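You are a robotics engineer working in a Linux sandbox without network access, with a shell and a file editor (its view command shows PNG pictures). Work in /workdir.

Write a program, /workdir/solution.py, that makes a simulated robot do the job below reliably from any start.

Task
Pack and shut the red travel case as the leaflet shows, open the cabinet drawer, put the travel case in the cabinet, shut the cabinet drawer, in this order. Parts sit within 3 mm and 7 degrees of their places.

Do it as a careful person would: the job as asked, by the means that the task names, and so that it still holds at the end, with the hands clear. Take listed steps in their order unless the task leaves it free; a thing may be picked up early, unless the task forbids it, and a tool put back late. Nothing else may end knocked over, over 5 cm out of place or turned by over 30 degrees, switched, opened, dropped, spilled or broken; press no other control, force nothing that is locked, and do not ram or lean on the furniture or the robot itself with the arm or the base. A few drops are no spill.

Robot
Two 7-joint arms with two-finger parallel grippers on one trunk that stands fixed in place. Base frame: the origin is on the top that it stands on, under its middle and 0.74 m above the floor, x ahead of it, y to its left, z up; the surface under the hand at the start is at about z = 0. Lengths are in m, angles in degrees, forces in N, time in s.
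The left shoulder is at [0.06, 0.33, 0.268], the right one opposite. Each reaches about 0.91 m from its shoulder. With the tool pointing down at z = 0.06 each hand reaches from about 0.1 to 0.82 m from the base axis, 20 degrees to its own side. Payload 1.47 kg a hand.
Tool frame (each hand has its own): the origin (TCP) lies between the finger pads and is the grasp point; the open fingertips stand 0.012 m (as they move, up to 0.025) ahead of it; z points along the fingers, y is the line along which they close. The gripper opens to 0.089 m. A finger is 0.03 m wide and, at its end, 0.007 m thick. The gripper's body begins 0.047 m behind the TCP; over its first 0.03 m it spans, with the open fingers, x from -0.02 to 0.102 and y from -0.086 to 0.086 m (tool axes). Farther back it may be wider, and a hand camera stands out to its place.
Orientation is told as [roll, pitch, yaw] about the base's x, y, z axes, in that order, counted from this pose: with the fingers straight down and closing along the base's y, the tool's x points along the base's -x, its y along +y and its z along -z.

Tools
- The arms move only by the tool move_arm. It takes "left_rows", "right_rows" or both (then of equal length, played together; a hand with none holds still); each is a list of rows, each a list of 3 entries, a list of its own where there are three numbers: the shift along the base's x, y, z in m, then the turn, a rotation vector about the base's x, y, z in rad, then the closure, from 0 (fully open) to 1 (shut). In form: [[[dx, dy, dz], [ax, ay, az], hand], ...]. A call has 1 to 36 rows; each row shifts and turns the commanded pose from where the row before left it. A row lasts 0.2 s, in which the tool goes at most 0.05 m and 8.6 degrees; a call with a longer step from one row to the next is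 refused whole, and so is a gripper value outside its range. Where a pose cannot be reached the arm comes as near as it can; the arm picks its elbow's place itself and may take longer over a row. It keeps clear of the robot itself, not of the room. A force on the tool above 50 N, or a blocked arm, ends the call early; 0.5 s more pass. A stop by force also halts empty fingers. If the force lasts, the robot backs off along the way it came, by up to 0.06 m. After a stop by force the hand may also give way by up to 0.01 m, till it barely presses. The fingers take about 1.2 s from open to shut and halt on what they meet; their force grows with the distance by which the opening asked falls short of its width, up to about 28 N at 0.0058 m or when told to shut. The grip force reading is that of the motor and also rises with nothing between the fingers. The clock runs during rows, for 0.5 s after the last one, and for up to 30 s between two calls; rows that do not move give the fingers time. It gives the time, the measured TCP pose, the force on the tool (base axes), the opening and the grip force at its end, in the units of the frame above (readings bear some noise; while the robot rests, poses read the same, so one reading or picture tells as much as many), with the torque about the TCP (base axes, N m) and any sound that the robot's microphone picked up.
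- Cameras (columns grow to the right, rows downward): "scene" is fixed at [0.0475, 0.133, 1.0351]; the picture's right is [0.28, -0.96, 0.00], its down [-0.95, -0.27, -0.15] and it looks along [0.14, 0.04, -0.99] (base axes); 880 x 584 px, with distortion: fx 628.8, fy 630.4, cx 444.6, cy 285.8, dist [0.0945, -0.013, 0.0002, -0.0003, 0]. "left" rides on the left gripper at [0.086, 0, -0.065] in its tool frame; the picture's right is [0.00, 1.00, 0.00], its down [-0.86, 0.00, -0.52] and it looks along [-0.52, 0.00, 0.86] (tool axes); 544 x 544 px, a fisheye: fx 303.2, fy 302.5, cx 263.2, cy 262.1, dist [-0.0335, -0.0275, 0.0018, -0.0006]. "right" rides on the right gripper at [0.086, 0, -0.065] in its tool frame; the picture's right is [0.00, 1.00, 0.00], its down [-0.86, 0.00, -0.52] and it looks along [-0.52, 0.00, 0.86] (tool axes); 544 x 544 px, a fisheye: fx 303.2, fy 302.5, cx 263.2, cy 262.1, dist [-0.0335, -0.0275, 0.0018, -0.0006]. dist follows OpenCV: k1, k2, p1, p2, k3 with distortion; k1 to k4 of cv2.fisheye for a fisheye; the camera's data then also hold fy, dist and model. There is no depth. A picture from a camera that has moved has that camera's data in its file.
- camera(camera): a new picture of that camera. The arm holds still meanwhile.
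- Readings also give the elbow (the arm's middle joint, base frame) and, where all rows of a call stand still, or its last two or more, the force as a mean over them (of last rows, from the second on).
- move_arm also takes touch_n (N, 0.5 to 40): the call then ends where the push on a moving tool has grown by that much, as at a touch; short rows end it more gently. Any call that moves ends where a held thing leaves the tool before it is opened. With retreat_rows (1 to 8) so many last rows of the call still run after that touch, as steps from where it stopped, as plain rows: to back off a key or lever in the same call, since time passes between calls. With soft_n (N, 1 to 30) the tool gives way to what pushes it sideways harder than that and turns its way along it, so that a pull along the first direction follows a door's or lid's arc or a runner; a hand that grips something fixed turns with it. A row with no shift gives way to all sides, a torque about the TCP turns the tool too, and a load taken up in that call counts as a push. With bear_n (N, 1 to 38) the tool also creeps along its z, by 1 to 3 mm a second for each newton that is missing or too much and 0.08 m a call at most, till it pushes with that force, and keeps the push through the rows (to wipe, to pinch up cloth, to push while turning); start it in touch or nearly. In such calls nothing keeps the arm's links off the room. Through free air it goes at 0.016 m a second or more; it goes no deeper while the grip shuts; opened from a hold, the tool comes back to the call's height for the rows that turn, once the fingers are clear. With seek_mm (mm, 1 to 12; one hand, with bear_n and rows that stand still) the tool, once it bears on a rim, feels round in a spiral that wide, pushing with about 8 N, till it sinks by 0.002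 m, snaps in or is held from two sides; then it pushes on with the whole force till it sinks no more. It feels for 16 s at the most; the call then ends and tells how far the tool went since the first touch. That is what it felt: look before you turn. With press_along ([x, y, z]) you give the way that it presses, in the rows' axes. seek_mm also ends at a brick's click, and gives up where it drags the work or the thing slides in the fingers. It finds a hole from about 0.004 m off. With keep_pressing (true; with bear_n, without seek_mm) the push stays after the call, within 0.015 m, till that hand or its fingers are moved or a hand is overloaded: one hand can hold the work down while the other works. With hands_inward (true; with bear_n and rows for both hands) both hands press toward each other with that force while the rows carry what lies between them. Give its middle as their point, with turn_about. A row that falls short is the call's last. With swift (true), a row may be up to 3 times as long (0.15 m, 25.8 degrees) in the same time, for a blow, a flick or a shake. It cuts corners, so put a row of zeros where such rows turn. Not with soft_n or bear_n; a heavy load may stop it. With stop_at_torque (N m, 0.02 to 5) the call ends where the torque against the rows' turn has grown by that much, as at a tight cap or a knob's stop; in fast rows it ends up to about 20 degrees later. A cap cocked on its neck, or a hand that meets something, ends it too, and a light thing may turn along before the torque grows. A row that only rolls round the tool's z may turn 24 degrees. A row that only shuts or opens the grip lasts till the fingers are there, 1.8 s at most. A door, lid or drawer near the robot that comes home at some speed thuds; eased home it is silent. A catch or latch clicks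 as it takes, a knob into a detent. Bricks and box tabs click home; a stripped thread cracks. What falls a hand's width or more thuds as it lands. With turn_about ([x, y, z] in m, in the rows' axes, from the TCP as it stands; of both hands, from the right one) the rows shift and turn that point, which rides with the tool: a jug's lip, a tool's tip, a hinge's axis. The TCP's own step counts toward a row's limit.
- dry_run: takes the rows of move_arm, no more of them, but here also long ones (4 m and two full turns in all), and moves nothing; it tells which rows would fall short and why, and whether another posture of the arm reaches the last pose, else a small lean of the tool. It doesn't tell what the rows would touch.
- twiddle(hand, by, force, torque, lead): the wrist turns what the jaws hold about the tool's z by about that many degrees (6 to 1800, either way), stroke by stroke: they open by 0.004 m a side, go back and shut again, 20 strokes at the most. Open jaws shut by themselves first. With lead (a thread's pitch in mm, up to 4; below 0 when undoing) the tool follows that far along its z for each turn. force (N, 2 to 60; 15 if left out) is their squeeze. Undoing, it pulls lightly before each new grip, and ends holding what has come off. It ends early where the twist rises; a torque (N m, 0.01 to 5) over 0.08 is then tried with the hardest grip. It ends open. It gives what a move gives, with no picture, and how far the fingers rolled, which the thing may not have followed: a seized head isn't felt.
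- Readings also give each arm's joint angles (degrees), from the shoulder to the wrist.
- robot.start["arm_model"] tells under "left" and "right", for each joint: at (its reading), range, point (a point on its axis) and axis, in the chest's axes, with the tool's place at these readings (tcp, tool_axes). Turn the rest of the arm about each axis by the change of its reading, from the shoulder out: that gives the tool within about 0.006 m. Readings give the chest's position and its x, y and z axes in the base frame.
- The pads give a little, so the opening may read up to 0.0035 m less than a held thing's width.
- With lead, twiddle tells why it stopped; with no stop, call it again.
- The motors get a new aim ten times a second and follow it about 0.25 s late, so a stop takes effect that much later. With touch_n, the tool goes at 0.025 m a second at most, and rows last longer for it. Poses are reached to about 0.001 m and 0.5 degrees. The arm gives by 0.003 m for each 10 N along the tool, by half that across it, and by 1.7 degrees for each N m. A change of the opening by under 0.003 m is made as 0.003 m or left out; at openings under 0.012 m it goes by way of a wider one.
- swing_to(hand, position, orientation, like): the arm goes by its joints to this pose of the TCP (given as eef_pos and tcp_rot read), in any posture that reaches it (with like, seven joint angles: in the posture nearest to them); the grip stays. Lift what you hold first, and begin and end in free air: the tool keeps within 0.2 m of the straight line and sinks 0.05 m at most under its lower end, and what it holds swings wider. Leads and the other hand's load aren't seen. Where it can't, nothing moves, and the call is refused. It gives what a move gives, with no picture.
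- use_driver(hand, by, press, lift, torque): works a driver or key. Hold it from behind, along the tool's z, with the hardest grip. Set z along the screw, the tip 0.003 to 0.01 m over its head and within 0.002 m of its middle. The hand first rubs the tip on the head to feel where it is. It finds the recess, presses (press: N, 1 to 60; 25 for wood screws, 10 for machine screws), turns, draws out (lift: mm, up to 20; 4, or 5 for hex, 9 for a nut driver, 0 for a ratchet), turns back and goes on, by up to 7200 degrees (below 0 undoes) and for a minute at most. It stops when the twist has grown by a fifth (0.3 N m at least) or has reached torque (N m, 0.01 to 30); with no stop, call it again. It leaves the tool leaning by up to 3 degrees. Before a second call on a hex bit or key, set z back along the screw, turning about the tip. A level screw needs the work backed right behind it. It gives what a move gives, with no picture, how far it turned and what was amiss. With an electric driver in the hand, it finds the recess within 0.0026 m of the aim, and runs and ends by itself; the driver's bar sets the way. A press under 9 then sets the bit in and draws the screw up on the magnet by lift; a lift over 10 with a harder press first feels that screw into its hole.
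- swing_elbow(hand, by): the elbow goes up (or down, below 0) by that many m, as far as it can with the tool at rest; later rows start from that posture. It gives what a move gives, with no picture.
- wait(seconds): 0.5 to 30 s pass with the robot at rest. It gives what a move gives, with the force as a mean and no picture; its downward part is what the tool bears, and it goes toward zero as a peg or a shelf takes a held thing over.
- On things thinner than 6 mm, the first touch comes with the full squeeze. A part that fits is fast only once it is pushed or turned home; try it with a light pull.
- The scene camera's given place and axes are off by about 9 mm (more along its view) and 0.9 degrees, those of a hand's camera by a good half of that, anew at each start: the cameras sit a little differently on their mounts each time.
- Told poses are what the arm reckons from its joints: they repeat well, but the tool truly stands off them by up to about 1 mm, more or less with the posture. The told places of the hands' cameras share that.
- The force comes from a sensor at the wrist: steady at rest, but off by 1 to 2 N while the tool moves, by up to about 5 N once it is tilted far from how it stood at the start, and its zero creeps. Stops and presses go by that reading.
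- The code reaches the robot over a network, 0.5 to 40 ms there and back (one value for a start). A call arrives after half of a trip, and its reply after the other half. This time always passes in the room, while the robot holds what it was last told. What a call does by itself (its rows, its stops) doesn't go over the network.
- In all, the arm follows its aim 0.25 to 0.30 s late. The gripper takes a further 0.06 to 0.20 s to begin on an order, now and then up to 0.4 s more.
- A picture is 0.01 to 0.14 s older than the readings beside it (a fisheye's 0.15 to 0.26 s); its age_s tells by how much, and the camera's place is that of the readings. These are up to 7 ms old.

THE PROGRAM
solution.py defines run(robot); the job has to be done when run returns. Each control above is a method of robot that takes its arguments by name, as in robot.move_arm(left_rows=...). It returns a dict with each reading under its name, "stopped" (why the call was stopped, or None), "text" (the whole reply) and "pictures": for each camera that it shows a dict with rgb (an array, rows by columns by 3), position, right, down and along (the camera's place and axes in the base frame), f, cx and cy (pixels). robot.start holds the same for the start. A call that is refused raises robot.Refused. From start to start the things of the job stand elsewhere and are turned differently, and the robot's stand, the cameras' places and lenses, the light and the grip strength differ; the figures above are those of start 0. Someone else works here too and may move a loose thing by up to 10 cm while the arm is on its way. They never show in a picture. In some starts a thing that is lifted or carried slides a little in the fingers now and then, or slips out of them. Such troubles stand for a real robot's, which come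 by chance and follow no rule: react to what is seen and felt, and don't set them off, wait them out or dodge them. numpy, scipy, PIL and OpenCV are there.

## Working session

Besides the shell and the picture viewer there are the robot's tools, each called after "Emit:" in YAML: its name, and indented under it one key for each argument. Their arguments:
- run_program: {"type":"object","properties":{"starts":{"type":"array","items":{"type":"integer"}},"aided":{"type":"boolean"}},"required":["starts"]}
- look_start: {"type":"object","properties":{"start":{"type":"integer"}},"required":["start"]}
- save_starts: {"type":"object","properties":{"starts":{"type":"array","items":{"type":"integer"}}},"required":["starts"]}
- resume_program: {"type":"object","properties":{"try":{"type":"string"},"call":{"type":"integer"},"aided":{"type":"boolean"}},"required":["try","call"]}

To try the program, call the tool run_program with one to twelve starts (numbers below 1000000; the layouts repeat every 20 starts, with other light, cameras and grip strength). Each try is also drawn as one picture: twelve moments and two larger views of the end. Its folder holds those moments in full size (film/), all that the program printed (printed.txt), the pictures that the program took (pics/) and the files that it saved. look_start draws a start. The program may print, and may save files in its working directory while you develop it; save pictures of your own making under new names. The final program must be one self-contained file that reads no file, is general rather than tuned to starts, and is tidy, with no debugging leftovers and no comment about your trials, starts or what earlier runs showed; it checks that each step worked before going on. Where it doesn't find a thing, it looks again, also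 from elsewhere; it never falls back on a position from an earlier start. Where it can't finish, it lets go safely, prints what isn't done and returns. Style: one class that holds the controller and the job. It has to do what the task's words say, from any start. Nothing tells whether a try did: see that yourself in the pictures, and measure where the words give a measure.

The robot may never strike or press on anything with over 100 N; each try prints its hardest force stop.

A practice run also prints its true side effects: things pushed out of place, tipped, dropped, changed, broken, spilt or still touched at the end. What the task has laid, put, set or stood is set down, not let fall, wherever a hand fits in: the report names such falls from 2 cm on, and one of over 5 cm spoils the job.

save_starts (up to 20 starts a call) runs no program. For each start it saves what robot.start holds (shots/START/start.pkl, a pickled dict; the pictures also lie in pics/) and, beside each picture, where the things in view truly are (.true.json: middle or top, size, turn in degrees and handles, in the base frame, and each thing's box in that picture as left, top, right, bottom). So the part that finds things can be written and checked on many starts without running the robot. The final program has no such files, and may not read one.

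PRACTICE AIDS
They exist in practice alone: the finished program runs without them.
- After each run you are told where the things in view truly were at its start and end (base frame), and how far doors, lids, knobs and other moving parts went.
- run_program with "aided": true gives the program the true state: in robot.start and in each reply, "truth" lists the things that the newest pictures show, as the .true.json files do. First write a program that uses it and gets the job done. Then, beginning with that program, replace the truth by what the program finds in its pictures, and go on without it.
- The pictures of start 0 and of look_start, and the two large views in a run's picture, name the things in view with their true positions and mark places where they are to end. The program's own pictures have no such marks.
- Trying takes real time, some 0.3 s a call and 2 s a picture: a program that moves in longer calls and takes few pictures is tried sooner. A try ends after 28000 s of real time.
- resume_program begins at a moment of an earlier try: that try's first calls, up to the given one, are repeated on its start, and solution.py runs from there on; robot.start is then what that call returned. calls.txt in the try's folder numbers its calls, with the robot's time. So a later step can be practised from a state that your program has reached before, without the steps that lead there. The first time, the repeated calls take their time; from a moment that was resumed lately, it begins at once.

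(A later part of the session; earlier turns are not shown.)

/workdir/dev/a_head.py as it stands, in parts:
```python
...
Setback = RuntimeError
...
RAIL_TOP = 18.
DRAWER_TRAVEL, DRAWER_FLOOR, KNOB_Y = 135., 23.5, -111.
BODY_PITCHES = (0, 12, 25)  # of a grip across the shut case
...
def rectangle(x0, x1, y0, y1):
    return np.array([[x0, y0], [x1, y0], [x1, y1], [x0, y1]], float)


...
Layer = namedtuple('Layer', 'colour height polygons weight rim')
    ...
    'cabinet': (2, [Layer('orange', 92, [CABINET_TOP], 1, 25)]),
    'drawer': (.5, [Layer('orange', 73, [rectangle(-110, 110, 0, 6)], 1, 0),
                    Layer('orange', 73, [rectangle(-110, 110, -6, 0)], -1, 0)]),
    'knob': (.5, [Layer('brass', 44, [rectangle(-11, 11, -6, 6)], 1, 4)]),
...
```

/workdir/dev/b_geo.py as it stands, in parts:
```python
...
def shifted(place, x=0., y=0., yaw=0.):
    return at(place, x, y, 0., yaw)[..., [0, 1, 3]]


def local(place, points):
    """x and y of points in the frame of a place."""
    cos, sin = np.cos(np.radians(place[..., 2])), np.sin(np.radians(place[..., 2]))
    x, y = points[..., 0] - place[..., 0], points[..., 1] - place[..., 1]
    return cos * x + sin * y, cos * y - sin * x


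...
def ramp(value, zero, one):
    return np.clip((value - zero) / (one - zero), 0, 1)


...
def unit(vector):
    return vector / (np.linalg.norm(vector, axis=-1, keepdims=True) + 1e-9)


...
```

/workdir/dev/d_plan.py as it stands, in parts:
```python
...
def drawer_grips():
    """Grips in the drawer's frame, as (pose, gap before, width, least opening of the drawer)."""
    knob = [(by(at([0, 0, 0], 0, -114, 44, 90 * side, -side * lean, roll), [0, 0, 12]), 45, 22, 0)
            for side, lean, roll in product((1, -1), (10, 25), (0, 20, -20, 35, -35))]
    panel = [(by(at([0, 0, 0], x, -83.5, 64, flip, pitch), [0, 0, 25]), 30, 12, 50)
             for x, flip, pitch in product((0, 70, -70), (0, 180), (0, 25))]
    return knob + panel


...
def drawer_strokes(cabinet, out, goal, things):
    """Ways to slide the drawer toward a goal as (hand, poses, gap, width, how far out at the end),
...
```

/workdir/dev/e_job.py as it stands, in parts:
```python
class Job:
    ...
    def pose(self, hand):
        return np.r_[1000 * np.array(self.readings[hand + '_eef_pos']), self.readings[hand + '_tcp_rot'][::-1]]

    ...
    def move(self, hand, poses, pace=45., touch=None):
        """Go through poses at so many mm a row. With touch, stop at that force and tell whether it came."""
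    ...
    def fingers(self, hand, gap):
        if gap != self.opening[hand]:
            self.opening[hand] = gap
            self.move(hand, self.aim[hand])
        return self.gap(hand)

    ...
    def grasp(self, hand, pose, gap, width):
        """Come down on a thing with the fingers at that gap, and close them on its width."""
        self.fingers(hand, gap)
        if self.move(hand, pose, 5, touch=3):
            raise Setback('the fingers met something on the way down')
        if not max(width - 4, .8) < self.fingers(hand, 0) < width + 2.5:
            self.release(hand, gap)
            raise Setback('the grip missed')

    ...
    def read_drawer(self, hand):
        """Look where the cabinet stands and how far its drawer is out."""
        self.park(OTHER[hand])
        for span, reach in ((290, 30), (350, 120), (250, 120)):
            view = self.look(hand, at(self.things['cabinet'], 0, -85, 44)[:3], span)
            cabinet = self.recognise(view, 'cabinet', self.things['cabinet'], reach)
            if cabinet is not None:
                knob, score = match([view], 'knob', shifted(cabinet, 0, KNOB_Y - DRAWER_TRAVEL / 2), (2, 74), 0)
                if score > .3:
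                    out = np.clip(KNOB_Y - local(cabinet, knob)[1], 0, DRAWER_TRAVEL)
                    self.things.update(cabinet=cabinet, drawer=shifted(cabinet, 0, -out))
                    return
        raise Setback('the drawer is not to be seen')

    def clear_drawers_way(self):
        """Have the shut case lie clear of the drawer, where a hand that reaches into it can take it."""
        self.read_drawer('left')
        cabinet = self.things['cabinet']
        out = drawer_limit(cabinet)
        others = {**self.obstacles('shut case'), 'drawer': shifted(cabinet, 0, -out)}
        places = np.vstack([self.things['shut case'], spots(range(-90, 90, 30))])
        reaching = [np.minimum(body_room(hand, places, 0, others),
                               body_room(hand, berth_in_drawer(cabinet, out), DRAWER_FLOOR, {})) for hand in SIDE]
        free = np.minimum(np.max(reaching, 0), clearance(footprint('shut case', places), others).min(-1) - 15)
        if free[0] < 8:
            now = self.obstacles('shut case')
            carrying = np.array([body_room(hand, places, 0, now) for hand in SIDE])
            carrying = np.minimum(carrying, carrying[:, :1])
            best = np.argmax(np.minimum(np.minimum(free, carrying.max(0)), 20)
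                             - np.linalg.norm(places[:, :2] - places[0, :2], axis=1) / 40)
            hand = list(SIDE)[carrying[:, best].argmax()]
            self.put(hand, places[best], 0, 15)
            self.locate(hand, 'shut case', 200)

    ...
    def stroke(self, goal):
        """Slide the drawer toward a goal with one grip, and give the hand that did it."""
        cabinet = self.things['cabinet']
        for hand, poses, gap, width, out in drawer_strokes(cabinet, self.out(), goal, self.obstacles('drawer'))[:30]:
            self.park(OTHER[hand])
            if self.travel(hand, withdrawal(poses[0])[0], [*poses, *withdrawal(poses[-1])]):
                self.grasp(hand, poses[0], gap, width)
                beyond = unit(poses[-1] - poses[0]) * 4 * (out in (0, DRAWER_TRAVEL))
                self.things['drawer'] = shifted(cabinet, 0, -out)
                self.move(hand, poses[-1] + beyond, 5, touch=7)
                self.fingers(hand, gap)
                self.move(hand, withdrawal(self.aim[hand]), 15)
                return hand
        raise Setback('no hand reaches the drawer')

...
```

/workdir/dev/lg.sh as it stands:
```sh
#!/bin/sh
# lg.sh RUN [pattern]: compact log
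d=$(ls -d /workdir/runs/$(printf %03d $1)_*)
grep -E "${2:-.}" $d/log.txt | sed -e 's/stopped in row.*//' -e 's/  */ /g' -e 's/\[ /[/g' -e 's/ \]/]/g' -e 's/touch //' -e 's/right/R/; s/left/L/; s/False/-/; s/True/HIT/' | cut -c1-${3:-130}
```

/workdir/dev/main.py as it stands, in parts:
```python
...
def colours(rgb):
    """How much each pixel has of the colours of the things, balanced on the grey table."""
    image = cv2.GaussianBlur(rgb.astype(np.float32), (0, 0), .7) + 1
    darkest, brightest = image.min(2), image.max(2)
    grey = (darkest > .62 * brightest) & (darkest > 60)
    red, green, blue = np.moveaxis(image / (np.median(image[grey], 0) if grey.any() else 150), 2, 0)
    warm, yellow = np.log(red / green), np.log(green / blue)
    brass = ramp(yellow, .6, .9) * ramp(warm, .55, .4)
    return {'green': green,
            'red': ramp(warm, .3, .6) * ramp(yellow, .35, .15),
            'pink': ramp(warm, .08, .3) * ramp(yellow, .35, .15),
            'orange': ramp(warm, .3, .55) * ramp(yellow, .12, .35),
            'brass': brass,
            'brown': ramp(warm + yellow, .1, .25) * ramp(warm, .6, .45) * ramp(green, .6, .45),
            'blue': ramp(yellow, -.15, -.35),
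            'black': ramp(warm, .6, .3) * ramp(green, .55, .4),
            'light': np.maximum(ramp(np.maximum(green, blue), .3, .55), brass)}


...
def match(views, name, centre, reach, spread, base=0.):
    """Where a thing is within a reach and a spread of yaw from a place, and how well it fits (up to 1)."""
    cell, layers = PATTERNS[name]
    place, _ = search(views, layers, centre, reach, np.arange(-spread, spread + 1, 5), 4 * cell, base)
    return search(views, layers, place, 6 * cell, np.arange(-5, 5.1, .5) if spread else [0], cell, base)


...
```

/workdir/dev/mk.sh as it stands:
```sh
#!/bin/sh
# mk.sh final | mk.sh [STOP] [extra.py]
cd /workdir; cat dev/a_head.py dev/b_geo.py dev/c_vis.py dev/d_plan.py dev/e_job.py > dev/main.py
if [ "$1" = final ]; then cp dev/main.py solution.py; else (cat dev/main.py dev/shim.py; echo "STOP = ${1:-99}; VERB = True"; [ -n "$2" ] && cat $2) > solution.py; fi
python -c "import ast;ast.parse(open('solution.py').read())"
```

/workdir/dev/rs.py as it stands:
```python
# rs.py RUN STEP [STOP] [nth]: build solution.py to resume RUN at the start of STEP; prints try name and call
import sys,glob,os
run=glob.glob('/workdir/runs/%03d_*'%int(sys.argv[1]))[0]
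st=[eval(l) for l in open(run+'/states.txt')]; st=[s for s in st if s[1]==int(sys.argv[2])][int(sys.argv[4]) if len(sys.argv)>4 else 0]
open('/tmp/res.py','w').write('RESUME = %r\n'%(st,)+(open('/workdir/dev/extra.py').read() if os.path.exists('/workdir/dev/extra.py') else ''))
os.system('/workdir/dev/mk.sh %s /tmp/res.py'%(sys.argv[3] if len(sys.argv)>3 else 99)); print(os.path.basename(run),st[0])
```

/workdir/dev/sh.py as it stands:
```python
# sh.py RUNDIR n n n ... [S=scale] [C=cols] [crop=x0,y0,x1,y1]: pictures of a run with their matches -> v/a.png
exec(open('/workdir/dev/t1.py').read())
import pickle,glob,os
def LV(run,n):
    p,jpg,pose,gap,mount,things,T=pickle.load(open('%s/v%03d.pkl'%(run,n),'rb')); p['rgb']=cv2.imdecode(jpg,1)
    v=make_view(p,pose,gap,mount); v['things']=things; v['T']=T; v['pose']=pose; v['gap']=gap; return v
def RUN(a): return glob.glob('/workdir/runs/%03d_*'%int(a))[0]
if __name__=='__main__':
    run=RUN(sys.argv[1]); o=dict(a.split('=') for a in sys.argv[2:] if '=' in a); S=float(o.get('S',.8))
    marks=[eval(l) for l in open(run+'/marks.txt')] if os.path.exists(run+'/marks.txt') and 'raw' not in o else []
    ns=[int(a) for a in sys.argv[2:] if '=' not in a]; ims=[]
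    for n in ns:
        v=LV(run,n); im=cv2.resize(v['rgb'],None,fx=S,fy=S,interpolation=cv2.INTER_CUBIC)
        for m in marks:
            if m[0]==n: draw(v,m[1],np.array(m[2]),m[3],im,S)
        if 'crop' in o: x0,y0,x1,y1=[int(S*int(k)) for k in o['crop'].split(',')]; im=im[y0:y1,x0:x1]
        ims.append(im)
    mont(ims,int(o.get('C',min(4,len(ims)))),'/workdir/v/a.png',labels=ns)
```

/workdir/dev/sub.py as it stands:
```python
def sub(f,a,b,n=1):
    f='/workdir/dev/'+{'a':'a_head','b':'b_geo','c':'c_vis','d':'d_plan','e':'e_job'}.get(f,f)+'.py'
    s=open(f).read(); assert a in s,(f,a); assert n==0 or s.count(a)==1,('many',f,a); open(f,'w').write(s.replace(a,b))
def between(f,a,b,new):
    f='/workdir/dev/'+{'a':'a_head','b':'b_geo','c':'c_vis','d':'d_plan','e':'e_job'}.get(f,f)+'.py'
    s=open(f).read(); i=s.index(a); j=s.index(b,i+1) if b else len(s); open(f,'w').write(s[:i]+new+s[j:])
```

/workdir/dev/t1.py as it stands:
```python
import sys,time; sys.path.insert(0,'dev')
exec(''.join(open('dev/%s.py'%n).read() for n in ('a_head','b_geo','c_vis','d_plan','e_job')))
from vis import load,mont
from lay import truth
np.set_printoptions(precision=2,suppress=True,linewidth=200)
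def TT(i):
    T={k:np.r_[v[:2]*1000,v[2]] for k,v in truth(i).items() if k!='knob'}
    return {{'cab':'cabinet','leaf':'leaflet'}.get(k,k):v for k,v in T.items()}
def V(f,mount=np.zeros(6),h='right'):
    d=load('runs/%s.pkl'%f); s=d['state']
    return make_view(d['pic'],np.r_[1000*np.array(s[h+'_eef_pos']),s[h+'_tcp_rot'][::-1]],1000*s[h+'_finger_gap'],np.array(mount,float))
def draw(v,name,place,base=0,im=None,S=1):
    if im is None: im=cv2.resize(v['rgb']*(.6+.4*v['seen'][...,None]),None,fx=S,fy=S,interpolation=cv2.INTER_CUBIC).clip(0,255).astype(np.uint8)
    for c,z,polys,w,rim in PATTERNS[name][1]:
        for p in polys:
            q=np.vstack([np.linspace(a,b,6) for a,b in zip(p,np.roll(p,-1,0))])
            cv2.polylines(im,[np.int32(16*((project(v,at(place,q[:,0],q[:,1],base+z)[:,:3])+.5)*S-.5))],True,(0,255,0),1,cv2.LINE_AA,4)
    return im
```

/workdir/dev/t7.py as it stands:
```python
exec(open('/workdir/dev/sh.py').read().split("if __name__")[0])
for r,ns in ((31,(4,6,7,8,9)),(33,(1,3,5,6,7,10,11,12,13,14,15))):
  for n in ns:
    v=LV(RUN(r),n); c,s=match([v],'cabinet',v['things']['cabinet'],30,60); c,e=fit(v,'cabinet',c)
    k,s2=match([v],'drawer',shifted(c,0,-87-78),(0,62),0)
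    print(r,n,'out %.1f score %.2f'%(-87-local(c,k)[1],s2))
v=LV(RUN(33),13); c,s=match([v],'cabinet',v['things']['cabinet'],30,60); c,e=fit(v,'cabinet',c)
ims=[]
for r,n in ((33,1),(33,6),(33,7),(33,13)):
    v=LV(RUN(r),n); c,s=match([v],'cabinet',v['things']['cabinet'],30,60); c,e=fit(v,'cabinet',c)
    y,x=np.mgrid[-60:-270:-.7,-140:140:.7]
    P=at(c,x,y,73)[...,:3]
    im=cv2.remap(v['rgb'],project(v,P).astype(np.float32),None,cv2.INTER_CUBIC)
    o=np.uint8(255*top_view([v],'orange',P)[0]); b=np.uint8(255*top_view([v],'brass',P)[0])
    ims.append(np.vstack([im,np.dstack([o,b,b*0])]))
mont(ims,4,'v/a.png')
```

View /workdir/v/a.png

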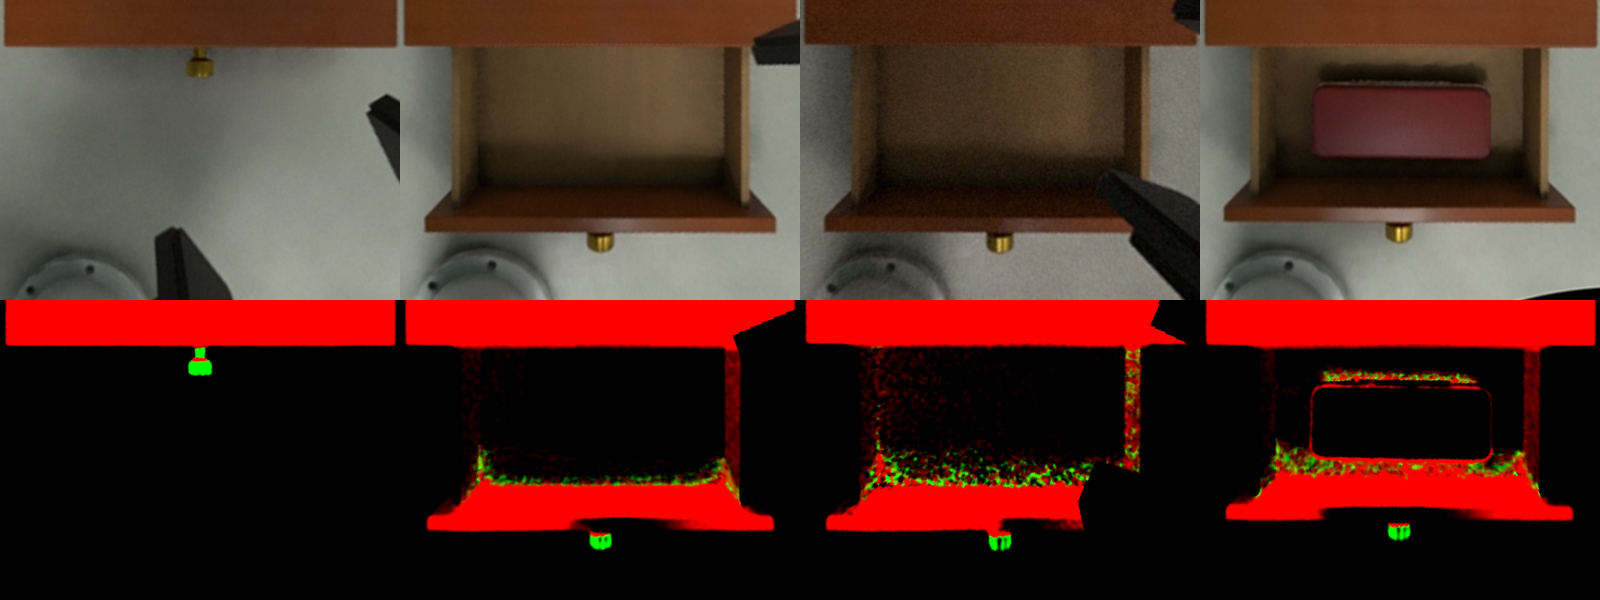

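```bash
cd /workdir && python - <<'E'
exec(open('dev/sub.py').read())
sub('a',"Layer('orange', 73, [rectangle(-110, 110, 0, 6)]","Layer('warm', 73, [rectangle(-110, 110, 0, 6)]")
sub('a',"Layer('orange', 73, [rectangle(-110, 110, -6, 0)]","Layer('warm', 73, [rectangle(-110, 110, -6, 0)]")
sub('c',"""    return {'green': green,
""","""    return {'green': green,
            'warm': ramp(warm, .1, .25),
""")
E
sed -i '/^v=LV/,$d' dev/t7.py; python dev/t7.py; dev/lg.sh 33 'dry run' | awk '{print $4,$5,$6,$7,$8,$9,$10,"->",$11,$12,$13,$14,$15,$16}' | uniq -c | head -40
```

```text
31 4 out 26.0 score 0.06
31 6 out 54.5 score 0.87
31 7 out 135.5 score 0.67
31 8 out 136.0 score 0.70
31 9 out 135.5 score 0.64
33 1 out 25.5 score 0.06
33 3 out 25.0 score 0.06
33 5 out 109.5 score 0.83
33 6 out 136.0 score 0.81
33 7 out 136.0 score 0.63
33 10 out 136.5 score 0.58
33 11 out 137.0 score 0.65
33 12 out 134.5 score 0.61
33 13 out 128.5 score 0.75
33 14 out 129.0 score 0.81
33 15 out 128.0 score 0.78
      1 R [210. -610. 300. -242. 0. 0.] -> [164.9 222.8 131.7 10.5 -10. 20.]
      1 R [210. -610. 315. -242. 0. 0.] -> [164.9 222.8 131.7 10.5 -10. 20.]
      1 R [210. -610. 335. -242. 0. 0.] -> [164.9 222.8 131.7 10.5 -10. 20.]
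      1 R [210. -610. 246.7 -242. 0. 0.] -> [164.9 222.8 131.7 10.5 -10. 20.]
      1 R [210. -610. 345. 118. 0. 0.] -> [164.9 222.8 131.7 10.5 -10. 20.]
      1 R [210. -610. 300. -242. 0. 0.] -> [164.9 222.8 131.7 -169.5 10. -20.]
      1 R [210. -610. 315. -242. 0. 0.] -> [164.9 222.8 131.7 -169.5 10. -20.]
      1 R [210. -610. 335. -242. 0. 0.] -> [164.9 222.8 131.7 -169.5 10. -20.]
      1 R [210. -610. 246.7 -242. 0. 0.] -> [164.9 222.8 131.7 -169.5 10. -20.]
      1 R [210. -610. 345. 118. 0. 0.] -> [164.9 222.8 131.7 -169.5 10. -20.]
      1 R [210. -610. 300. -242. 0. 0.] -> [175.9 224.8 127.5 10.5 -25. 20.]
      1 R [210. -610. 315. -242. 0. 0.] -> [175.9 224.8 127.5 10.5 -25. 20.]
      1 R [210. -610. 335. -242. 0. 0.] -> [175.9 224.8 127.5 10.5 -25. 20.]
      1 R [210. -610. 242.5 -242. 0. 0.] -> [175.9 224.8 127.5 10.5 -25. 20.]
      1 R [210. -610. 345. 118. 0. 0.] -> [175.9 224.8 127.5 10.5 -25. 20.]
      1 R [210. -610. 300. -242. 0. 0.] -> [175.9 224.8 127.5 -169.5 25. -20.]
      1 R [210. -610. 315. -242. 0. 0.] -> [175.9 224.8 127.5 -169.5 25. -20.]
      1 R [210. -610. 335. -242. 0. 0.] -> [175.9 224.8 127.5 -169.5 25. -20.]
      1 R [210. -610. 242.5 -242. 0. 0.] -> [175.9 224.8 127.5 -169.5 25. -20.]
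      1 R [210. -610. 345. 118. 0. 0.] -> [175.9 224.8 127.5 -169.5 25. -20.]
      1 R [209.2 -609.5 299.4 -241.9 -0.1 -0.2] -> [164.9 222.2 131.7 10.5 -10. 20.]
      1 R [209.2 -609.5 314.4 -241.9 -0.1 -0.2] -> [164.9 222.2 131.7 10.5 -10. 20.]
      1 R [209.2 -609.5 334.4 -241.9 -0.1 -0.2] -> [164.9 222.2 131.7 10.5 -10. 20.]
      1 R [209.2 -609.5 246.7 -241.9 -0.1 -0.2] -> [164.9 222.2 131.7 10.5 -10. 20.]
      1 R [209.2 -609.5 344.4 118.1 -0.1 -0.2] -> [164.9 222.2 131.7 10.5 -10. 20.]
      1 R [209.2 -609.5 299.4 -241.9 -0.1 -0.2] -> [164.9 222.2 131.7 -169.5 10. -20.]
      1 R [209.2 -609.5 314.4 -241.9 -0.1 -0.2] -> [164.9 222.2 131.7 -169.5 10. -20.]
      1 R [209.2 -609.5 334.4 -241.9 -0.1 -0.2] -> [164.9 222.2 131.7 -169.5 10. -20.]
      1 R [209.2 -609.5 246.7 -241.9 -0.1 -0.2] -> [164.9 222.2 131.7 -169.5 10. -20.]
      1 R [209.2 -609.5 344.4 118.1 -0.1 -0.2] -> [164.9 222.2 131.7 -169.5 10. -20.]
      1 R [209.2 -609.5 299.4 -241.9 -0.1 -0.2] -> [175.9 224.3 127.5 10.5 -25. 20.]
      1 R [209.2 -609.5 314.4 -241.9 -0.1 -0.2] -> [175.9 224.3 127.5 10.5 -25. 20.]
      1 R [209.2 -609.5 334.4 -241.9 -0.1 -0.2] -> [175.9 224.3 127.5 10.5 -25. 20.]
      1 R [209.2 -609.5 242.5 -241.9 -0.1 -0.2] -> [175.9 224.3 127.5 10.5 -25. 20.]
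      1 R [209.2 -609.5 344.4 118.1 -0.1 -0.2] -> [175.9 224.3 127.5 10.5 -25. 20.]
      1 R [209.2 -609.5 299.4 -241.9 -0.1 -0.2] -> [175.9 224.3 127.5 -169.5 25. -20.]
      1 R [209.2 -609.5 314.4 -241.9 -0.1 -0.2] -> [175.9 224.3 127.5 -169.5 25. -20.]
      1 R [209.2 -609.5 334.4 -241.9 -0.1 -0.2] -> [175.9 224.3 127.5 -169.5 25. -20.]
      1 R [209.2 -609.5 242.5 -241.9 -0.1 -0.2] -> [175.9 224.3 127.5 -169.5 25. -20.]
      1 R [209.2 -609.5 344.4 118.1 -0.1 -0.2] -> [175.9 224.3 127.5 -169.5 25. -20.]
```

```bash
cd /workdir && python - <<'E'
exec(open('dev/sub.py').read())
sub('a',"DRAWER_TRAVEL, DRAWER_FLOOR, KNOB_Y = 135., 23.5, -111.","DRAWER_TRAVEL, DRAWER_FLOOR = 135., 23.5")
sub('d',"0, -114, 44, 90 * side","0, -118, 44, 90 * side")
between('e',"                knob, score = match(","        raise Setback('the drawer is not to be seen')",'''                for part, y, out, play in (('drawer', -88, 78, 62), ('knob', -112, 8, 10)):
                    place, score = match([view], part, shifted(cabinet, 0, y - out), (0, play), 0)
                    if score > .25:
                        out = np.clip(y - local(cabinet, place)[1], 0, DRAWER_TRAVEL)
                        self.things.update(cabinet=cabinet, drawer=shifted(cabinet, 0, -out))
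                        return
''')
sub('e','''        if self.move(hand, pose, 5, touch=3):
            raise Setback('the fingers met something on the way down')''','''        if self.move(hand, pose, 5, touch=3) and np.linalg.norm(self.aim[hand][:3] - pose[:3]) > min(width / 5, 4):
            raise Setback('the fingers met something on the way down')''')
sub('e','''                self.move(hand, poses[-1] + beyond, 5, touch=7)''','''                self.move(hand, self.aim[hand] + poses[-1] - poses[0] + beyond, 5, touch=7)''')
E
python dev/rs.py 33 13
```

```text
033_start13 476
```

Emit:
resume_program:
  try: "033_start13"
  call: 476
  aided: false

```text
start 13: the program ran to its end; ended at 853 s after 95 calls; force stops 0; side effects: none; picture: runs/034_start13/film.png
truly, at the start (base frame, m): travel case middle [0.217, -0.016, 0.007], turned 0.0 degrees; knurled cuticle pusher middle [0.36, -0.211, 0.02], turned -95.0 degrees; brass ear pick middle [0.456, -0.22, 0.02], turned -95.0 degrees; pocket nail file middle [0.392, -0.214, 0.02], turned -95.0 degrees; fingernail clipper middle [0.328, -0.208, 0.021], turned -95.0 degrees; slant tweezers middle [0.488, -0.222, 0.021], turned -95.0 degrees; toenail clipper middle [0.424, -0.217, 0.022], turned -95.0 degrees; cabinet drawer middle [0.388, 0.283, 0.034], slid to 0.0 (shut 0.0, open 0.135); one drawer cabinet middle [0.416, 0.288, 0.046], turned -80.0 degrees; tool rest middle [0.408, -0.215, 0.009], turned -95.0 degrees; travel case lid middle [0.217, 0.042, 0.004], turned to 180.0 degrees (shut 0.0, open 180.0); knurled cuticle pusher elastic middle [0.195, 0.058, 0.009], slid to -0.0 (shut 0.0, open 0.004); brass ear pick elastic middle [0.195, 0.042, 0.009], slid to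 -0.0 (shut 0.0, open 0.004); manicure leaflet middle [0.643, -0.111, 0.133], turned -95.0 degrees; pocket nail file elastic middle [0.195, 0.025, 0.009], slid to -0.0 (shut 0.0, open 0.004); toenail clipper elastic middle [0.195, -0.032, 0.008], slid to -0.0 (shut 0.0, open 0.004)
truly, at the end (base frame, m): cabinet drawer middle [0.386, 0.284, 0.034], slid to 0.0006 (shut 0.0, open 0.135)
truly, parts that move: cabinet drawer slides from 0 (shut) to 135 (open) mm: 0 at the start, 0 to 134.3 on the way, 0.6 at the end; travel case lid turns from 0 (shut) to 180 (open) degrees: 180 at the start, -0 to 180 on the way, -0 at the end; knurled cuticle pusher elastic slides from 0 (shut) to 4 (open) mm: -0 at the start, -0 to -0 on the way, -0 at the end; brass ear pick elastic slides from 0 (shut) to 4 (open) mm: -0 at the start, -0 to -0 on the way, -0 at the end; pocket nail file elastic slides from 0 (shut) to 4 (open) mm: -0 at the start, -0 to -0 on the way, -0 at the end; toenail clipper elastic slides from 0 (shut) to 4 (open) mm: -0 at the start, -0 to -0 on the way, -0 at the end
Done.
```

```bash
cd /workdir && dev/lg.sh 34 . 130 | grep -v -E '^ (match cabinet|dry run|elbow)' | head -60; dev/lg.sh 34 'dry run' | wc -l; dev/mk.sh
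```

```text
== 13 open the drawer call 476 t=700 real 0
 pic 1 L [284.9 232.8 245.5 -137.9 17.7 0.] j [3 -60 27 157 8 71 59] t=703
 fit cabinet (array([415.3, 288.9, -79.5]), 46)
 match drawer [304.2 271.3 -79.5] d [-3. 53.5 0.] 0.06
 match knob [307.7 268.9 -79.5] d [0. 10.5 0.] 0.41
 L - [298.5 258.2 53.8 10.5 -10.2 35.] off [-0.4 -2.1 0.1] F [0.1 0.8 0.] gap 44.9 
 closed L [298.4 257.8 53.7 10.3 -10.1 34.9] gap 22.4 grip 27.4 F [0.9 -1.7 -0.3]
 L HIT [164.3 233.5 53.9 9.8 -10.1 34.9] off [2.1 -1.4 0.2] F [-1.6 -0.9 0.] gap 22.4 
 stroke L
 pic 2 L [386.5 304.5 245.9 30.6 18.1 0.2] j [8 -15 -9 128 6 82 -151] t=738
 fit cabinet (array([411.9, 288.1, -79.4]), 40)
 match drawer [193.7 247.3 -79.4] d [-0. -56. 0.] 0.81
== 14 put the case in the drawer call 506 t=738 real 27
 pic 3 R [314.7 211.5 245. -101.8 18. -0.2] j [26 15 40 105 -7 45 -9] t=758
 fit cabinet (array([415.2, 287.7, -79.9]), 40)
 match drawer [195.6 251.7 -79.9] d [-3. -56.5 0.] 0.66
 pic 4 R [286.9 -62. 121.5 -122.1 17.8 0.] j [38 -23 13 164 20 21 -24] t=764
 match shut case [323.4 -9.9 -135.7] d [-2. 2. 0.] 0.91
 R - [322.8 -10.1 29.3 -135.7 0. -0.3] off [-0.6 -0.2 -0.7] F [0.1 0.2 0.] gap 75.5 
 closed R [322.7 -10.1 29.4 -135.7 0. -0.4] gap 56.1 grip 27.5 F [0.2 0.2 0.2]
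 R HIT [254.5 258.5 52.7 -79.8 0. -0.2] off [-0.4 -0.7 1.2] F [0.2 0.5 0.1] gap 56.1 
 pic 5 R [264.7 198.2 165.2 -79.8 17.6 0.1] j [36 15 31 116 3 35 -36] t=792
 match shut case [255.8 256.7 -79.8] d [2. 1. 0.] 0.89
== 15 shut the drawer call 536 t=792 real 59
 pic 6 L [286.9 231.9 246.1 -137.1 18.1 0.4] j [35 -52 3 157 -16 72 84] t=806
 fit cabinet (array([412.5, 288.4, -79.4]), 46)
 match drawer [193.6 246. -79.4] d [1.5 -57. 0.] 0.64
 L - [165.2 236.6 54.2 11.2 -10.3 34.9] off [1.8 1.7 0.5] F [0. 0.9 -0.5] gap 45.6 
 closed L [165.8 234.8 53.7 11.1 -10.2 34.7] gap 22.4 grip 27.8 F [2. -2. -0.3]
 L HIT [298.4 260. 53.6 10.8 -9.9 34.9] off [-1.7 -0.4 -0.1] F [2.4 2. -0.4] gap 22.4 ['heard: thud'] 
 stroke L
 pic 7 L [381.4 305.3 246.5 31.5 17.9 0.1] j [29 -18 -27 129 1 82 -145] t=842
 fit cabinet (array([413.9, 289.3, -80.]), 39)
 match drawer [302.1 272.6 -80.] d [-3. 53. 0.] 0.06
 match knob [305.1 270.1 -80.] d [0. 9.5 0.] 0.36
== 16 tidy up call 568 t=842 real 90
Done.
20
```

```bash
cd /workdir && python - <<'E'
exec(open('dev/sub.py').read())
between('e',"                beyond = unit(poses[-1]","                self.fingers(hand, gap)\n                self.move(hand, withdrawal",'''                way, end = unit(poses[-1] - poses[0]), self.aim[hand] + poses[-1] - poses[0]
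                self.things['drawer'] = shifted(cabinet, 0, -out)
                if not self.move(hand, end - min(6, abs(out - start)) * way, 5, touch=7):
                    self.move(hand, end + {0: 4, DRAWER_TRAVEL: 2}.get(out, 0) * way, 1, touch=4)
''')
sub('e',"""        cabinet = self.things['cabinet']
        for hand, poses, gap, width, out in drawer_strokes(cabinet, self.out(), goal""","""        cabinet, start = self.things['cabinet'], self.out()
        for hand, poses, gap, width, out in drawer_strokes(cabinet, start, goal""")
E
dev/mk.sh
```

```text
(no output)
```

Emit:
run_program:
  starts: [0,1,2,3]
  aided: true

```text
start 0: the program ran to its end; ended at 232 s after 124 calls; force stops 0; side effects: none; picture: runs/035_start0/film.png
truly, at the start (base frame, m): travel case middle [0.162, 0.135, 0.007], turned 154.0 degrees; knurled cuticle pusher middle [0.143, -0.052, 0.02], turned -118.0 degrees; brass ear pick middle [0.228, -0.097, 0.02], turned -118.0 degrees; pocket nail file middle [0.172, -0.067, 0.02], turned -118.0 degrees; fingernail clipper middle [0.115, -0.037, 0.021], turned -118.0 degrees; slant tweezers middle [0.256, -0.112, 0.021], turned -118.0 degrees; toenail clipper middle [0.2, -0.082, 0.022], turned -118.0 degrees; cabinet drawer middle [0.366, 0.438, 0.034], slid to 0.0 (shut 0.0, open 0.135); manicure leaflet middle [0.57, 0.03, 0.133], turned -88.0 degrees; one drawer cabinet middle [0.394, 0.429, 0.046], turned -108.0 degrees; toenail clipper elastic middle [0.188, 0.139, 0.008], slid to -0.0 (shut 0.0, open 0.004); slant tweezers elastic middle [0.181, 0.124, 0.007], slid to -0.0 (shut 0.0, open 0.004); fingernail clipper elastic middle [0.174, 0.11, 0.007], slid to -0.0 (shut 0.0, open 0.004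); pocket nail file elastic middle [0.163, 0.088, 0.009], slid to -0.0 (shut 0.0, open 0.004); brass ear pick elastic middle [0.156, 0.073, 0.009], slid to -0.0 (shut 0.0, open 0.004); knurled cuticle pusher elastic middle [0.149, 0.058, 0.009], slid to -0.0 (shut 0.0, open 0.004)
truly, at the end (base frame, m): travel case middle [0.162, 0.135, 0.007], turned 154.0 degrees; knurled cuticle pusher middle [0.143, -0.052, 0.02], turned -118.0 degrees; brass ear pick middle [0.228, -0.097, 0.02], turned -118.0 degrees; pocket nail file middle [0.172, -0.067, 0.02], turned -118.0 degrees; fingernail clipper middle [0.115, -0.037, 0.021], turned -118.0 degrees; slant tweezers middle [0.256, -0.112, 0.021], turned -118.0 degrees; toenail clipper middle [0.2, -0.082, 0.022], turned -118.0 degrees; cabinet drawer middle [0.366, 0.438, 0.034], slid to 0.0 (shut 0.0, open 0.135); toenail clipper elastic middle [0.188, 0.139, 0.008], slid to -0.0 (shut 0.0, open 0.004); slant tweezers elastic middle [0.181, 0.124, 0.007], slid to -0.0 (shut 0.0, open 0.004); fingernail clipper elastic middle [0.174, 0.11, 0.007], slid to -0.0 (shut 0.0, open 0.004); pocket nail file elastic middle [0.163, 0.088, 0.009], slid to -0.0 (shut 0.0, open 0.004); brass ear pick elastic middle [0.156, 0.073, 0.009], slid to -0.0 (shut 0.0, open 0.004); knurled cuticle pusher elastic middle [0.149, 0.058, 0.009], slid to -0.0 (shut 0.0, open 0.004); travel case lid middle [0.136, 0.083, 0.004], turned to 180.0 degrees (shut 0.0, open 180.0); tool rest middle [0.186, -0.074, 0.009], turned -118.0 degrees
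truly, parts that move: cabinet drawer slides from 0 (shut) to 135 (open) mm: 0 at the start, 0 to 0 on the way, 0 at the end; toenail clipper elastic slides from 0 (shut) to 4 (open) mm: -0 at the start, -0 to -0 on the way, -0 at the end; slant tweezers elastic slides from 0 (shut) to 4 (open) mm: -0 at the start, -0 to -0 on the way, -0 at the end; fingernail clipper elastic slides from 0 (shut) to 4 (open) mm: -0 at the start, -0 to -0 on the way, -0 at the end; pocket nail file elastic slides from 0 (shut) to 4 (open) mm: -0 at the start, -0 to -0 on the way, -0 at the end; brass ear pick elastic slides from 0 (shut) to 4 (open) mm: -0 at the start, -0 to -0 on the way, -0 at the end; knurled cuticle pusher elastic slides from 0 (shut) to 4 (open) mm: -0 at the start, -0 to -0 on the way, -0 at the end; travel case lid turns from 0 (shut) to 180 (open) degrees: 180 at the start, 180 to 180 on the way, 180 at the end
find the things: not seen: rest
find the things: not seen: rest
find the things: not seen: rest
find the things: not seen: rest
Not done: find the things, calibrate the right hand's camera, make room to work, feel the height of the case, calibrate the left hand's camera, pack the cuticle pusher, pack the ear pick, pack the nail file, pack the fingernail clipper, pack the toenail clipper, pack the tweezers, shut the case, clear the drawer's way, open the drawer, put the case in the drawer, shut the drawer, tidy up

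start 1: the program ran to its end; ended at 229 s after 124 calls; force stops 0; side effects: none; picture: runs/035_start1/film.png
truly, at the start (base frame, m): travel case middle [0.329, -0.061, 0.007], turned -35.0 degrees; knurled cuticle pusher middle [0.241, -0.252, 0.02], turned -59.0 degrees; brass ear pick middle [0.323, -0.203, 0.02], turned -59.0 degrees; pocket nail file middle [0.268, -0.235, 0.02], turned -59.0 degrees; fingernail clipper middle [0.213, -0.268, 0.021], turned -59.0 degrees; slant tweezers middle [0.351, -0.186, 0.021], turned -59.0 degrees; toenail clipper middle [0.296, -0.219, 0.022], turned -59.0 degrees; cabinet drawer middle [0.328, 0.252, 0.034], slid to 0.0 (shut 0.0, open 0.135); one drawer cabinet middle [0.356, 0.257, 0.046], turned -81.0 degrees; knurled cuticle pusher elastic middle [0.353, 0.013, 0.009], slid to -0.0 (shut 0.0, open 0.004); brass ear pick elastic middle [0.343, -0.001, 0.009], slid to -0.0 (shut 0.0, open 0.004); travel case lid middle [0.361, -0.013, 0.004], turned to 180.0 degrees (shut 0.0, open 180.0); pocket nail file elastic middle [0.334, -0.014, 0.009], slid to -0.0 (shut 0.0, open 0.004); tool rest middle [0.282, -0.227, 0.009], turned -59.0 degrees; toenail clipper elastic middle [0.302, -0.061, 0.008], slid to -0.0 (shut 0.0, open 0.004); manicure leaflet middle [0.589, -0.24, 0.133], turned -81.0 degrees
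truly, at the end (base frame, m): travel case middle [0.329, -0.061, 0.007], turned -35.0 degrees; knurled cuticle pusher middle [0.241, -0.252, 0.02], turned -59.0 degrees; brass ear pick middle [0.323, -0.203, 0.02], turned -59.0 degrees; pocket nail file middle [0.268, -0.235, 0.02], turned -59.0 degrees; fingernail clipper middle [0.213, -0.268, 0.021], turned -59.0 degrees; slant tweezers middle [0.351, -0.186, 0.021], turned -59.0 degrees; toenail clipper middle [0.296, -0.219, 0.022], turned -59.0 degrees; cabinet drawer middle [0.328, 0.252, 0.034], slid to 0.0 (shut 0.0, open 0.135); one drawer cabinet middle [0.356, 0.257, 0.046], turned -81.0 degrees; knurled cuticle pusher elastic middle [0.353, 0.013, 0.009], slid to -0.0 (shut 0.0, open 0.004); brass ear pick elastic middle [0.343, -0.001, 0.009], slid to -0.0 (shut 0.0, open 0.004); pocket nail file elastic middle [0.334, -0.014, 0.009], slid to -0.0 (shut 0.0, open 0.004); fingernail clipper elastic middle [0.32, -0.034, 0.007], slid to -0.0 (shut 0.0, open 0.004); slant tweezers elastic middle [0.311, -0.047, 0.007], slid to -0.0 (shut 0.0, open 0.004); toenail clipper elastic middle [0.302, -0.061, 0.008], slid to -0.0 (shut 0.0, open 0.004); travel case lid middle [0.361, -0.013, 0.004], turned to 180.0 degrees (shut 0.0, open 180.0)
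truly, parts that move: cabinet drawer slides from 0 (shut) to 135 (open) mm: 0 at the start, 0 to 0 on the way, 0 at the end; knurled cuticle pusher elastic slides from 0 (shut) to 4 (open) mm: -0 at the start, -0 to -0 on the way, -0 at the end; brass ear pick elastic slides from 0 (shut) to 4 (open) mm: -0 at the start, -0 to -0 on the way, -0 at the end; travel case lid turns from 0 (shut) to 180 (open) degrees: 180 at the start, 180 to 180 on the way, 180 at the end; pocket nail file elastic slides from 0 (shut) to 4 (open) mm: -0 at the start, -0 to -0 on the way, -0 at the end; toenail clipper elastic slides from 0 (shut) to 4 (open) mm: -0 at the start, -0 to -0 on the way, -0 at the end; slant tweezers elastic slides from 0 (shut) to 4 (open) mm: -0 at the start, -0 to -0 on the way, -0 at the end; fingernail clipper elastic slides from 0 (shut) to 4 (open) mm: -0 at the start, -0 to -0 on the way, -0 at the end
find the things: not seen: rest
find the things: not seen: rest
find the things: not seen: rest
find the things: not seen: rest
Not done: find the things, calibrate the right hand's camera, make room to work, feel the height of the case, calibrate the left hand's camera, pack the cuticle pusher, pack the ear pick, pack the nail file, pack the fingernail clipper, pack the toenail clipper, pack the tweezers, shut the case, clear the drawer's way, open the drawer, put the case in the drawer, shut the drawer, tidy up

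start 2: the program ran to its end; ended at 160 s after 109 calls; force stops 0; side effects: none; picture: runs/035_start2/film.png
truly, at the start (base frame, m): travel case middle [0.295, 0.043, 0.007], turned 86.0 degrees; knurled cuticle pusher middle [0.264, -0.227, 0.02], turned -81.0 degrees; brass ear pick middle [0.359, -0.212, 0.02], turned -81.0 degrees; pocket nail file middle [0.296, -0.222, 0.02], turned -81.0 degrees; fingernail clipper middle [0.233, -0.232, 0.021], turned -81.0 degrees; slant tweezers middle [0.391, -0.206, 0.021], turned -81.0 degrees; toenail clipper middle [0.327, -0.217, 0.022], turned -81.0 degrees; cabinet drawer middle [0.37, 0.321, 0.034], slid to 0.0 (shut 0.0, open 0.135); one drawer cabinet middle [0.396, 0.309, 0.046], turned -115.0 degrees; manicure leaflet middle [0.611, -0.136, 0.133], turned -90.0 degrees; toenail clipper elastic middle [0.309, 0.02, 0.008], slid to -0.0 (shut 0.0, open 0.004); slant tweezers elastic middle [0.292, 0.021, 0.007], slid to -0.0 (shut 0.0, open 0.004); fingernail clipper elastic middle [0.276, 0.022, 0.007], slid to -0.0 (shut 0.0, open 0.004); tool rest middle [0.312, -0.219, 0.009], turned -81.0 degrees; pocket nail file elastic middle [0.252, 0.024, 0.009], slid to -0.0 (shut 0.0, open 0.004); brass ear pick elastic middle [0.236, 0.025, 0.009], slid to -0.0 (shut 0.0, open 0.004)
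truly, at the end (base frame, m): travel case middle [0.295, 0.044, 0.007], turned 86.0 degrees; knurled cuticle pusher middle [0.309, -0.242, 0.02], turned -61.0 degrees; brass ear pick middle [0.393, -0.196, 0.02], turned -61.0 degrees; pocket nail file middle [0.337, -0.226, 0.02], turned -61.0 degrees; fingernail clipper middle [0.281, -0.257, 0.021], turned -61.0 degrees; slant tweezers middle [0.421, -0.18, 0.021], turned -61.0 degrees; toenail clipper middle [0.365, -0.211, 0.022], turned -61.0 degrees; cabinet drawer middle [0.37, 0.321, 0.034], slid to 0.0 (shut 0.0, open 0.135); pocket nail file elastic middle [0.253, 0.025, 0.009], slid to -0.0 (shut 0.0, open 0.004); fingernail clipper elastic middle [0.277, 0.024, 0.007], slid to -0.0 (shut 0.0, open 0.004); brass ear pick elastic middle [0.236, 0.026, 0.009], slid to -0.0 (shut 0.0, open 0.004); slant tweezers elastic middle [0.293, 0.022, 0.007], slid to -0.0 (shut 0.0, open 0.004); travel case lid middle [0.238, 0.048, 0.004], turned to 180.0 degrees (shut 0.0, open 180.0); knurled cuticle pusher elastic middle [0.22, 0.028, 0.009], slid to -0.0 (shut 0.0, open 0.004); toenail clipper elastic middle [0.31, 0.021, 0.008], slid to -0.0 (shut 0.0, open 0.004); tool rest middle [0.351, -0.218, 0.009], turned -61.0 degrees
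truly, parts that move: cabinet drawer slides from 0 (shut) to 135 (open) mm: 0 at the start, 0 to 0 on the way, 0 at the end; toenail clipper elastic slides from 0 (shut) to 4 (open) mm: -0 at the start, -0 to -0 on the way, -0 at the end; slant tweezers elastic slides from 0 (shut) to 4 (open) mm: -0 at the start, -0 to -0 on the way, -0 at the end; fingernail clipper elastic slides from 0 (shut) to 4 (open) mm: -0 at the start, -0 to -0 on the way, -0 at the end; pocket nail file elastic slides from 0 (shut) to 4 (open) mm: -0 at the start, -0 to -0 on the way, -0 at the end; brass ear pick elastic slides from 0 (shut) to 4 (open) mm: -0 at the start, -0 to -0 on the way, -0 at the end; knurled cuticle pusher elastic slides from 0 (shut) to 4 (open) mm: -0 at the start, -0 to -0 on the way, -0 at the end; travel case lid turns from 0 (shut) to 180 (open) degrees: 180 at the start, 180 to 180 on the way, 180 at the end
make room to work: the fingers met something on the way down
make room to work: the fingers met something on the way down
make room to work: the fingers met something on the way down
make room to work: the fingers met something on the way down
Not done: make room to work, feel the height of the case, calibrate the left hand's camera, pack the cuticle pusher, pack the ear pick, pack the nail file, pack the fingernail clipper, pack the toenail clipper, pack the tweezers, shut the case, clear the drawer's way, open the drawer, put the case in the drawer, shut the drawer, tidy up

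start 3: the program ran to its end; ended at 432 s after 313 calls; force stops 0; side effects: none; picture: runs/035_start3/film.png
truly, at the start (base frame, m): travel case middle [0.315, 0.017, 0.007], turned 7.0 degrees; knurled cuticle pusher middle [0.314, -0.146, 0.02], turned -121.0 degrees; brass ear pick middle [0.396, -0.196, 0.02], turned -121.0 degrees; pocket nail file middle [0.341, -0.163, 0.02], turned -121.0 degrees; fingernail clipper middle [0.286, -0.129, 0.021], turned -121.0 degrees; slant tweezers middle [0.423, -0.213, 0.021], turned -121.0 degrees; toenail clipper middle [0.368, -0.179, 0.022], turned -121.0 degrees; cabinet drawer middle [0.47, 0.379, 0.034], slid to 0.0 (shut 0.0, open 0.135); tool rest middle [0.355, -0.171, 0.009], turned -121.0 degrees; manicure leaflet middle [0.603, -0.066, 0.133], turned -94.0 degrees; toenail clipper elastic middle [0.296, -0.001, 0.008], slid to -0.0 (shut 0.0, open 0.004); slant tweezers elastic middle [0.294, 0.016, 0.007], slid to -0.0 (shut 0.0, open 0.004); fingernail clipper elastic middle [0.292, 0.031, 0.007], slid to -0.0 (shut 0.0, open 0.004); pocket nail file elastic middle [0.289, 0.056, 0.009], slid to -0.0 (shut 0.0, open 0.004); travel case lid middle [0.309, 0.075, 0.004], turned to 180.0 degrees (shut 0.0, open 180.0); brass ear pick elastic middle [0.287, 0.072, 0.009], slid to -0.0 (shut 0.0, open 0.004)
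truly, at the end (base frame, m): travel case middle [0.201, 0.147, 0.007], turned -109.0 degrees; knurled cuticle pusher middle [0.278, 0.142, 0.009], turned -113.0 degrees; brass ear pick middle [0.397, -0.194, 0.02], turned -125.0 degrees; pocket nail file middle [0.341, -0.162, 0.02], turned -121.0 degrees; fingernail clipper middle [0.286, -0.129, 0.021], turned -121.0 degrees; slant tweezers middle [0.423, -0.213, 0.021], turned -121.0 degrees; toenail clipper middle [0.368, -0.179, 0.022], turned -121.0 degrees; cabinet drawer middle [0.47, 0.379, 0.034], slid to 0.0 (shut 0.0, open 0.135); tool rest middle [0.355, -0.171, 0.009], turned -121.0 degrees; manicure leaflet middle [0.603, -0.066, 0.133], turned -94.0 degrees; travel case lid middle [0.255, 0.128, 0.004], turned to 180.0 degrees (shut 0.0, open 180.0); knurled cuticle pusher elastic middle [0.278, 0.144, 0.009], slid to 0.0003 (shut 0.0, open 0.004); brass ear pick elastic middle [0.263, 0.149, 0.009], slid to -0.0 (shut 0.0, open 0.004); pocket nail file elastic middle [0.247, 0.154, 0.009], slid to -0.0 (shut 0.0, open 0.004); fingernail clipper elastic middle [0.224, 0.162, 0.007], slid to -0.0 (shut 0.0, open 0.004); one drawer cabinet middle [0.499, 0.382, 0.046], turned -84.0 degrees
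truly, parts that move: cabinet drawer slides from 0 (shut) to 135 (open) mm: 0 at the start, 0 to 0 on the way, 0 at the end; toenail clipper elastic slides from 0 (shut) to 4 (open) mm: -0 at the start, -0 to -0 on the way, -0 at the end; slant tweezers elastic slides from 0 (shut) to 4 (open) mm: -0 at the start, -0 to -0 on the way, -0 at the end; fingernail clipper elastic slides from 0 (shut) to 4 (open) mm: -0 at the start, -0 to -0 on the way, -0 at the end; pocket nail file elastic slides from 0 (shut) to 4 (open) mm: -0 at the start, -0 to -0 on the way, -0 at the end; travel case lid turns from 0 (shut) to 180 (open) degrees: 180 at the start, 180 to 181 on the way, 180 at the end; brass ear pick elastic slides from 0 (shut) to 4 (open) mm: -0 at the start, -0 to -0 on the way, -0 at the end; knurled cuticle pusher elastic slides from 0 (shut) to 4 (open) mm: -0 at the start, -0 to 0.3 on the way, 0.3 at the end
make room to work: the fingers met something on the way down
make room to work: the fingers met something on the way down
pack the cuticle pusher: the cuticle pusher does not go into its place
pack the ear pick: the grip missed
pack the ear pick: the grip missed
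pack the ear pick: the grip missed
pack the ear pick: the ear pick is not to be seen
Not done: pack the ear pick, pack the nail file, pack the fingernail clipper, pack the toenail clipper, pack the tweezers, shut the case, clear the drawer's way, open the drawer, put the case in the drawer, shut the drawer, tidy up
```

```bash
cd /workdir && cat > dev/lg.sh <<'E'
#!/bin/sh
# lg.sh RUN[_START] [pattern] [width]: compact log
case $1 in *_*) d=/workdir/runs/$(printf %03d ${1%_*})_start${1#*_};; *) d=$(ls -d /workdir/runs/$(printf %03d $1)_*);; esac
grep -E "${2:-.}" $d/log.txt | sed -e 's/stopped in row.*//' -e 's/  */ /g' -e 's/\[ /[/g' -e 's/ \]/]/g' -e 's/touch //' -e 's/ right/ R/; s/ left/ L/; s/False/-/; s/True/HIT/' | cut -c1-${3:-130}
E
sed -i "s|^def RUN(a):.*|def RUN(a): a=str(a).split('_'); return glob.glob('/workdir/runs/%03d_start%s'%(int(a[0]),a[1] if len(a)>1 else '*'))[0]|" dev/sh.py
sed -i "s|^run=glob.*|a=sys.argv[1].split('_'); run=glob.glob('/workdir/runs/%03d_start%s'%(int(a[0]),a[1] if len(a)>1 else '*'))[0]|" dev/rs.py
for s in 0 1 2 3; do dev/lg.sh 35_$s 'match' | head -8; echo; done; python dev/sh.py 35_0 1 2 3 S=0.7 raw=1; cp v/a.png v/b.png;  python dev/sh.py 35_1 1 2 3 S=0.7 raw=1; python -c "
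import cv2,numpy as np
cv2.imwrite('v/a.png',np.vstack([cv2.imread('v/b.png'),cv2.imread('v/a.png')]))"
```

```text
 match case [159.5 113.3 -207.] d [-113.3 -240.5 -117.] 0.48
 match rest [746.1 -273.7 38.] d [273.7 346.1 128.] 0.09
 match cabinet [395.1 429.2 -107.] d [-429.2 -4.9 -17.] 0.80
 match leaflet [572. 26. -91.5] d [-26. 172. -1.5] 0.63
 match case [153.7 98.2 -205.] d [-98.2 -246.3 -115.] 0.37
 match rest [45.3 570.6 39.] d [-570.6 -354.7 129.] 0.00
 match cabinet [395.1 429.2 -107.] d [-429.2 -4.9 -17.] 0.80
 match leaflet [572. 22. -91.5] d [-22. 172. -1.5] 0.61

 match case [344. -32. -35.] d [32. -56. 55.] 0.63
 match rest [49.7 565.9 40.] d [-565.9 -350.3 130.] -0.00
 match cabinet [358. 255.8 -82.5] d [-255.8 -42. 7.5] 0.75
 match leaflet [590. -240.2 -83.] d [240.2 190. 7.] 0.62
 match case [344.3 -29.8 -35.] d [29.8 -55.7 55.] 0.63
 match rest [49.7 565.9 40.] d [-565.9 -350.3 130.] -0.00
 match cabinet [358. 255.8 -82.5] d [-255.8 -42. 7.5] 0.75
 match leaflet [589.8 -238.2 -83.] d [238.2 189.8 7.] 0.61

 match case [266.9 43.1 86.5] d [-43.1 -133.1 176.5] 0.70
 match rest [312. -216. -80.] d [216. -88. 10.] 0.39
 match cabinet [395.5 306.8 -115.] d [-306.8 -4.5 -25.] 0.79
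 match leaflet [614. -136. -90.] d [136. 214. 0.] 0.67
 match case [262.2 47.4 86.5] d [4. 5. 0.] 0.88
 match case [266.3 51.1 86.2] d [4. -4. 0.] 0.88
 match case [265.1 47.2 86.2] d [0. -3. 0.] 0.88
 match case [260.9 45.4 86.2] d [-2. 1. 0.] 0.88

 match case [311.9 49. 7.] d [-49. -88.1 97.] 0.62
 match rest [355.1 -171.5 -122.] d [171.5 -44.9 -32.] 0.27
 match cabinet [496. 384. -83.] d [-384. 96. 7.] 0.72
 match leaflet [611.8 -66.3 -94.] d [66.3 211.8 -4.] 0.51
 match case [306.9 40.3 7.] d [-6. -8. 0.] 0.81
 match case [303.6 41.3 6.6] d [-4. -1. 0.] 0.77
 match case [306.9 47.7 6.6] d [-0. 5. 0.] 0.82
 match case [309.9 39. 6.6] d [2. -4. 0.] 0.88
```

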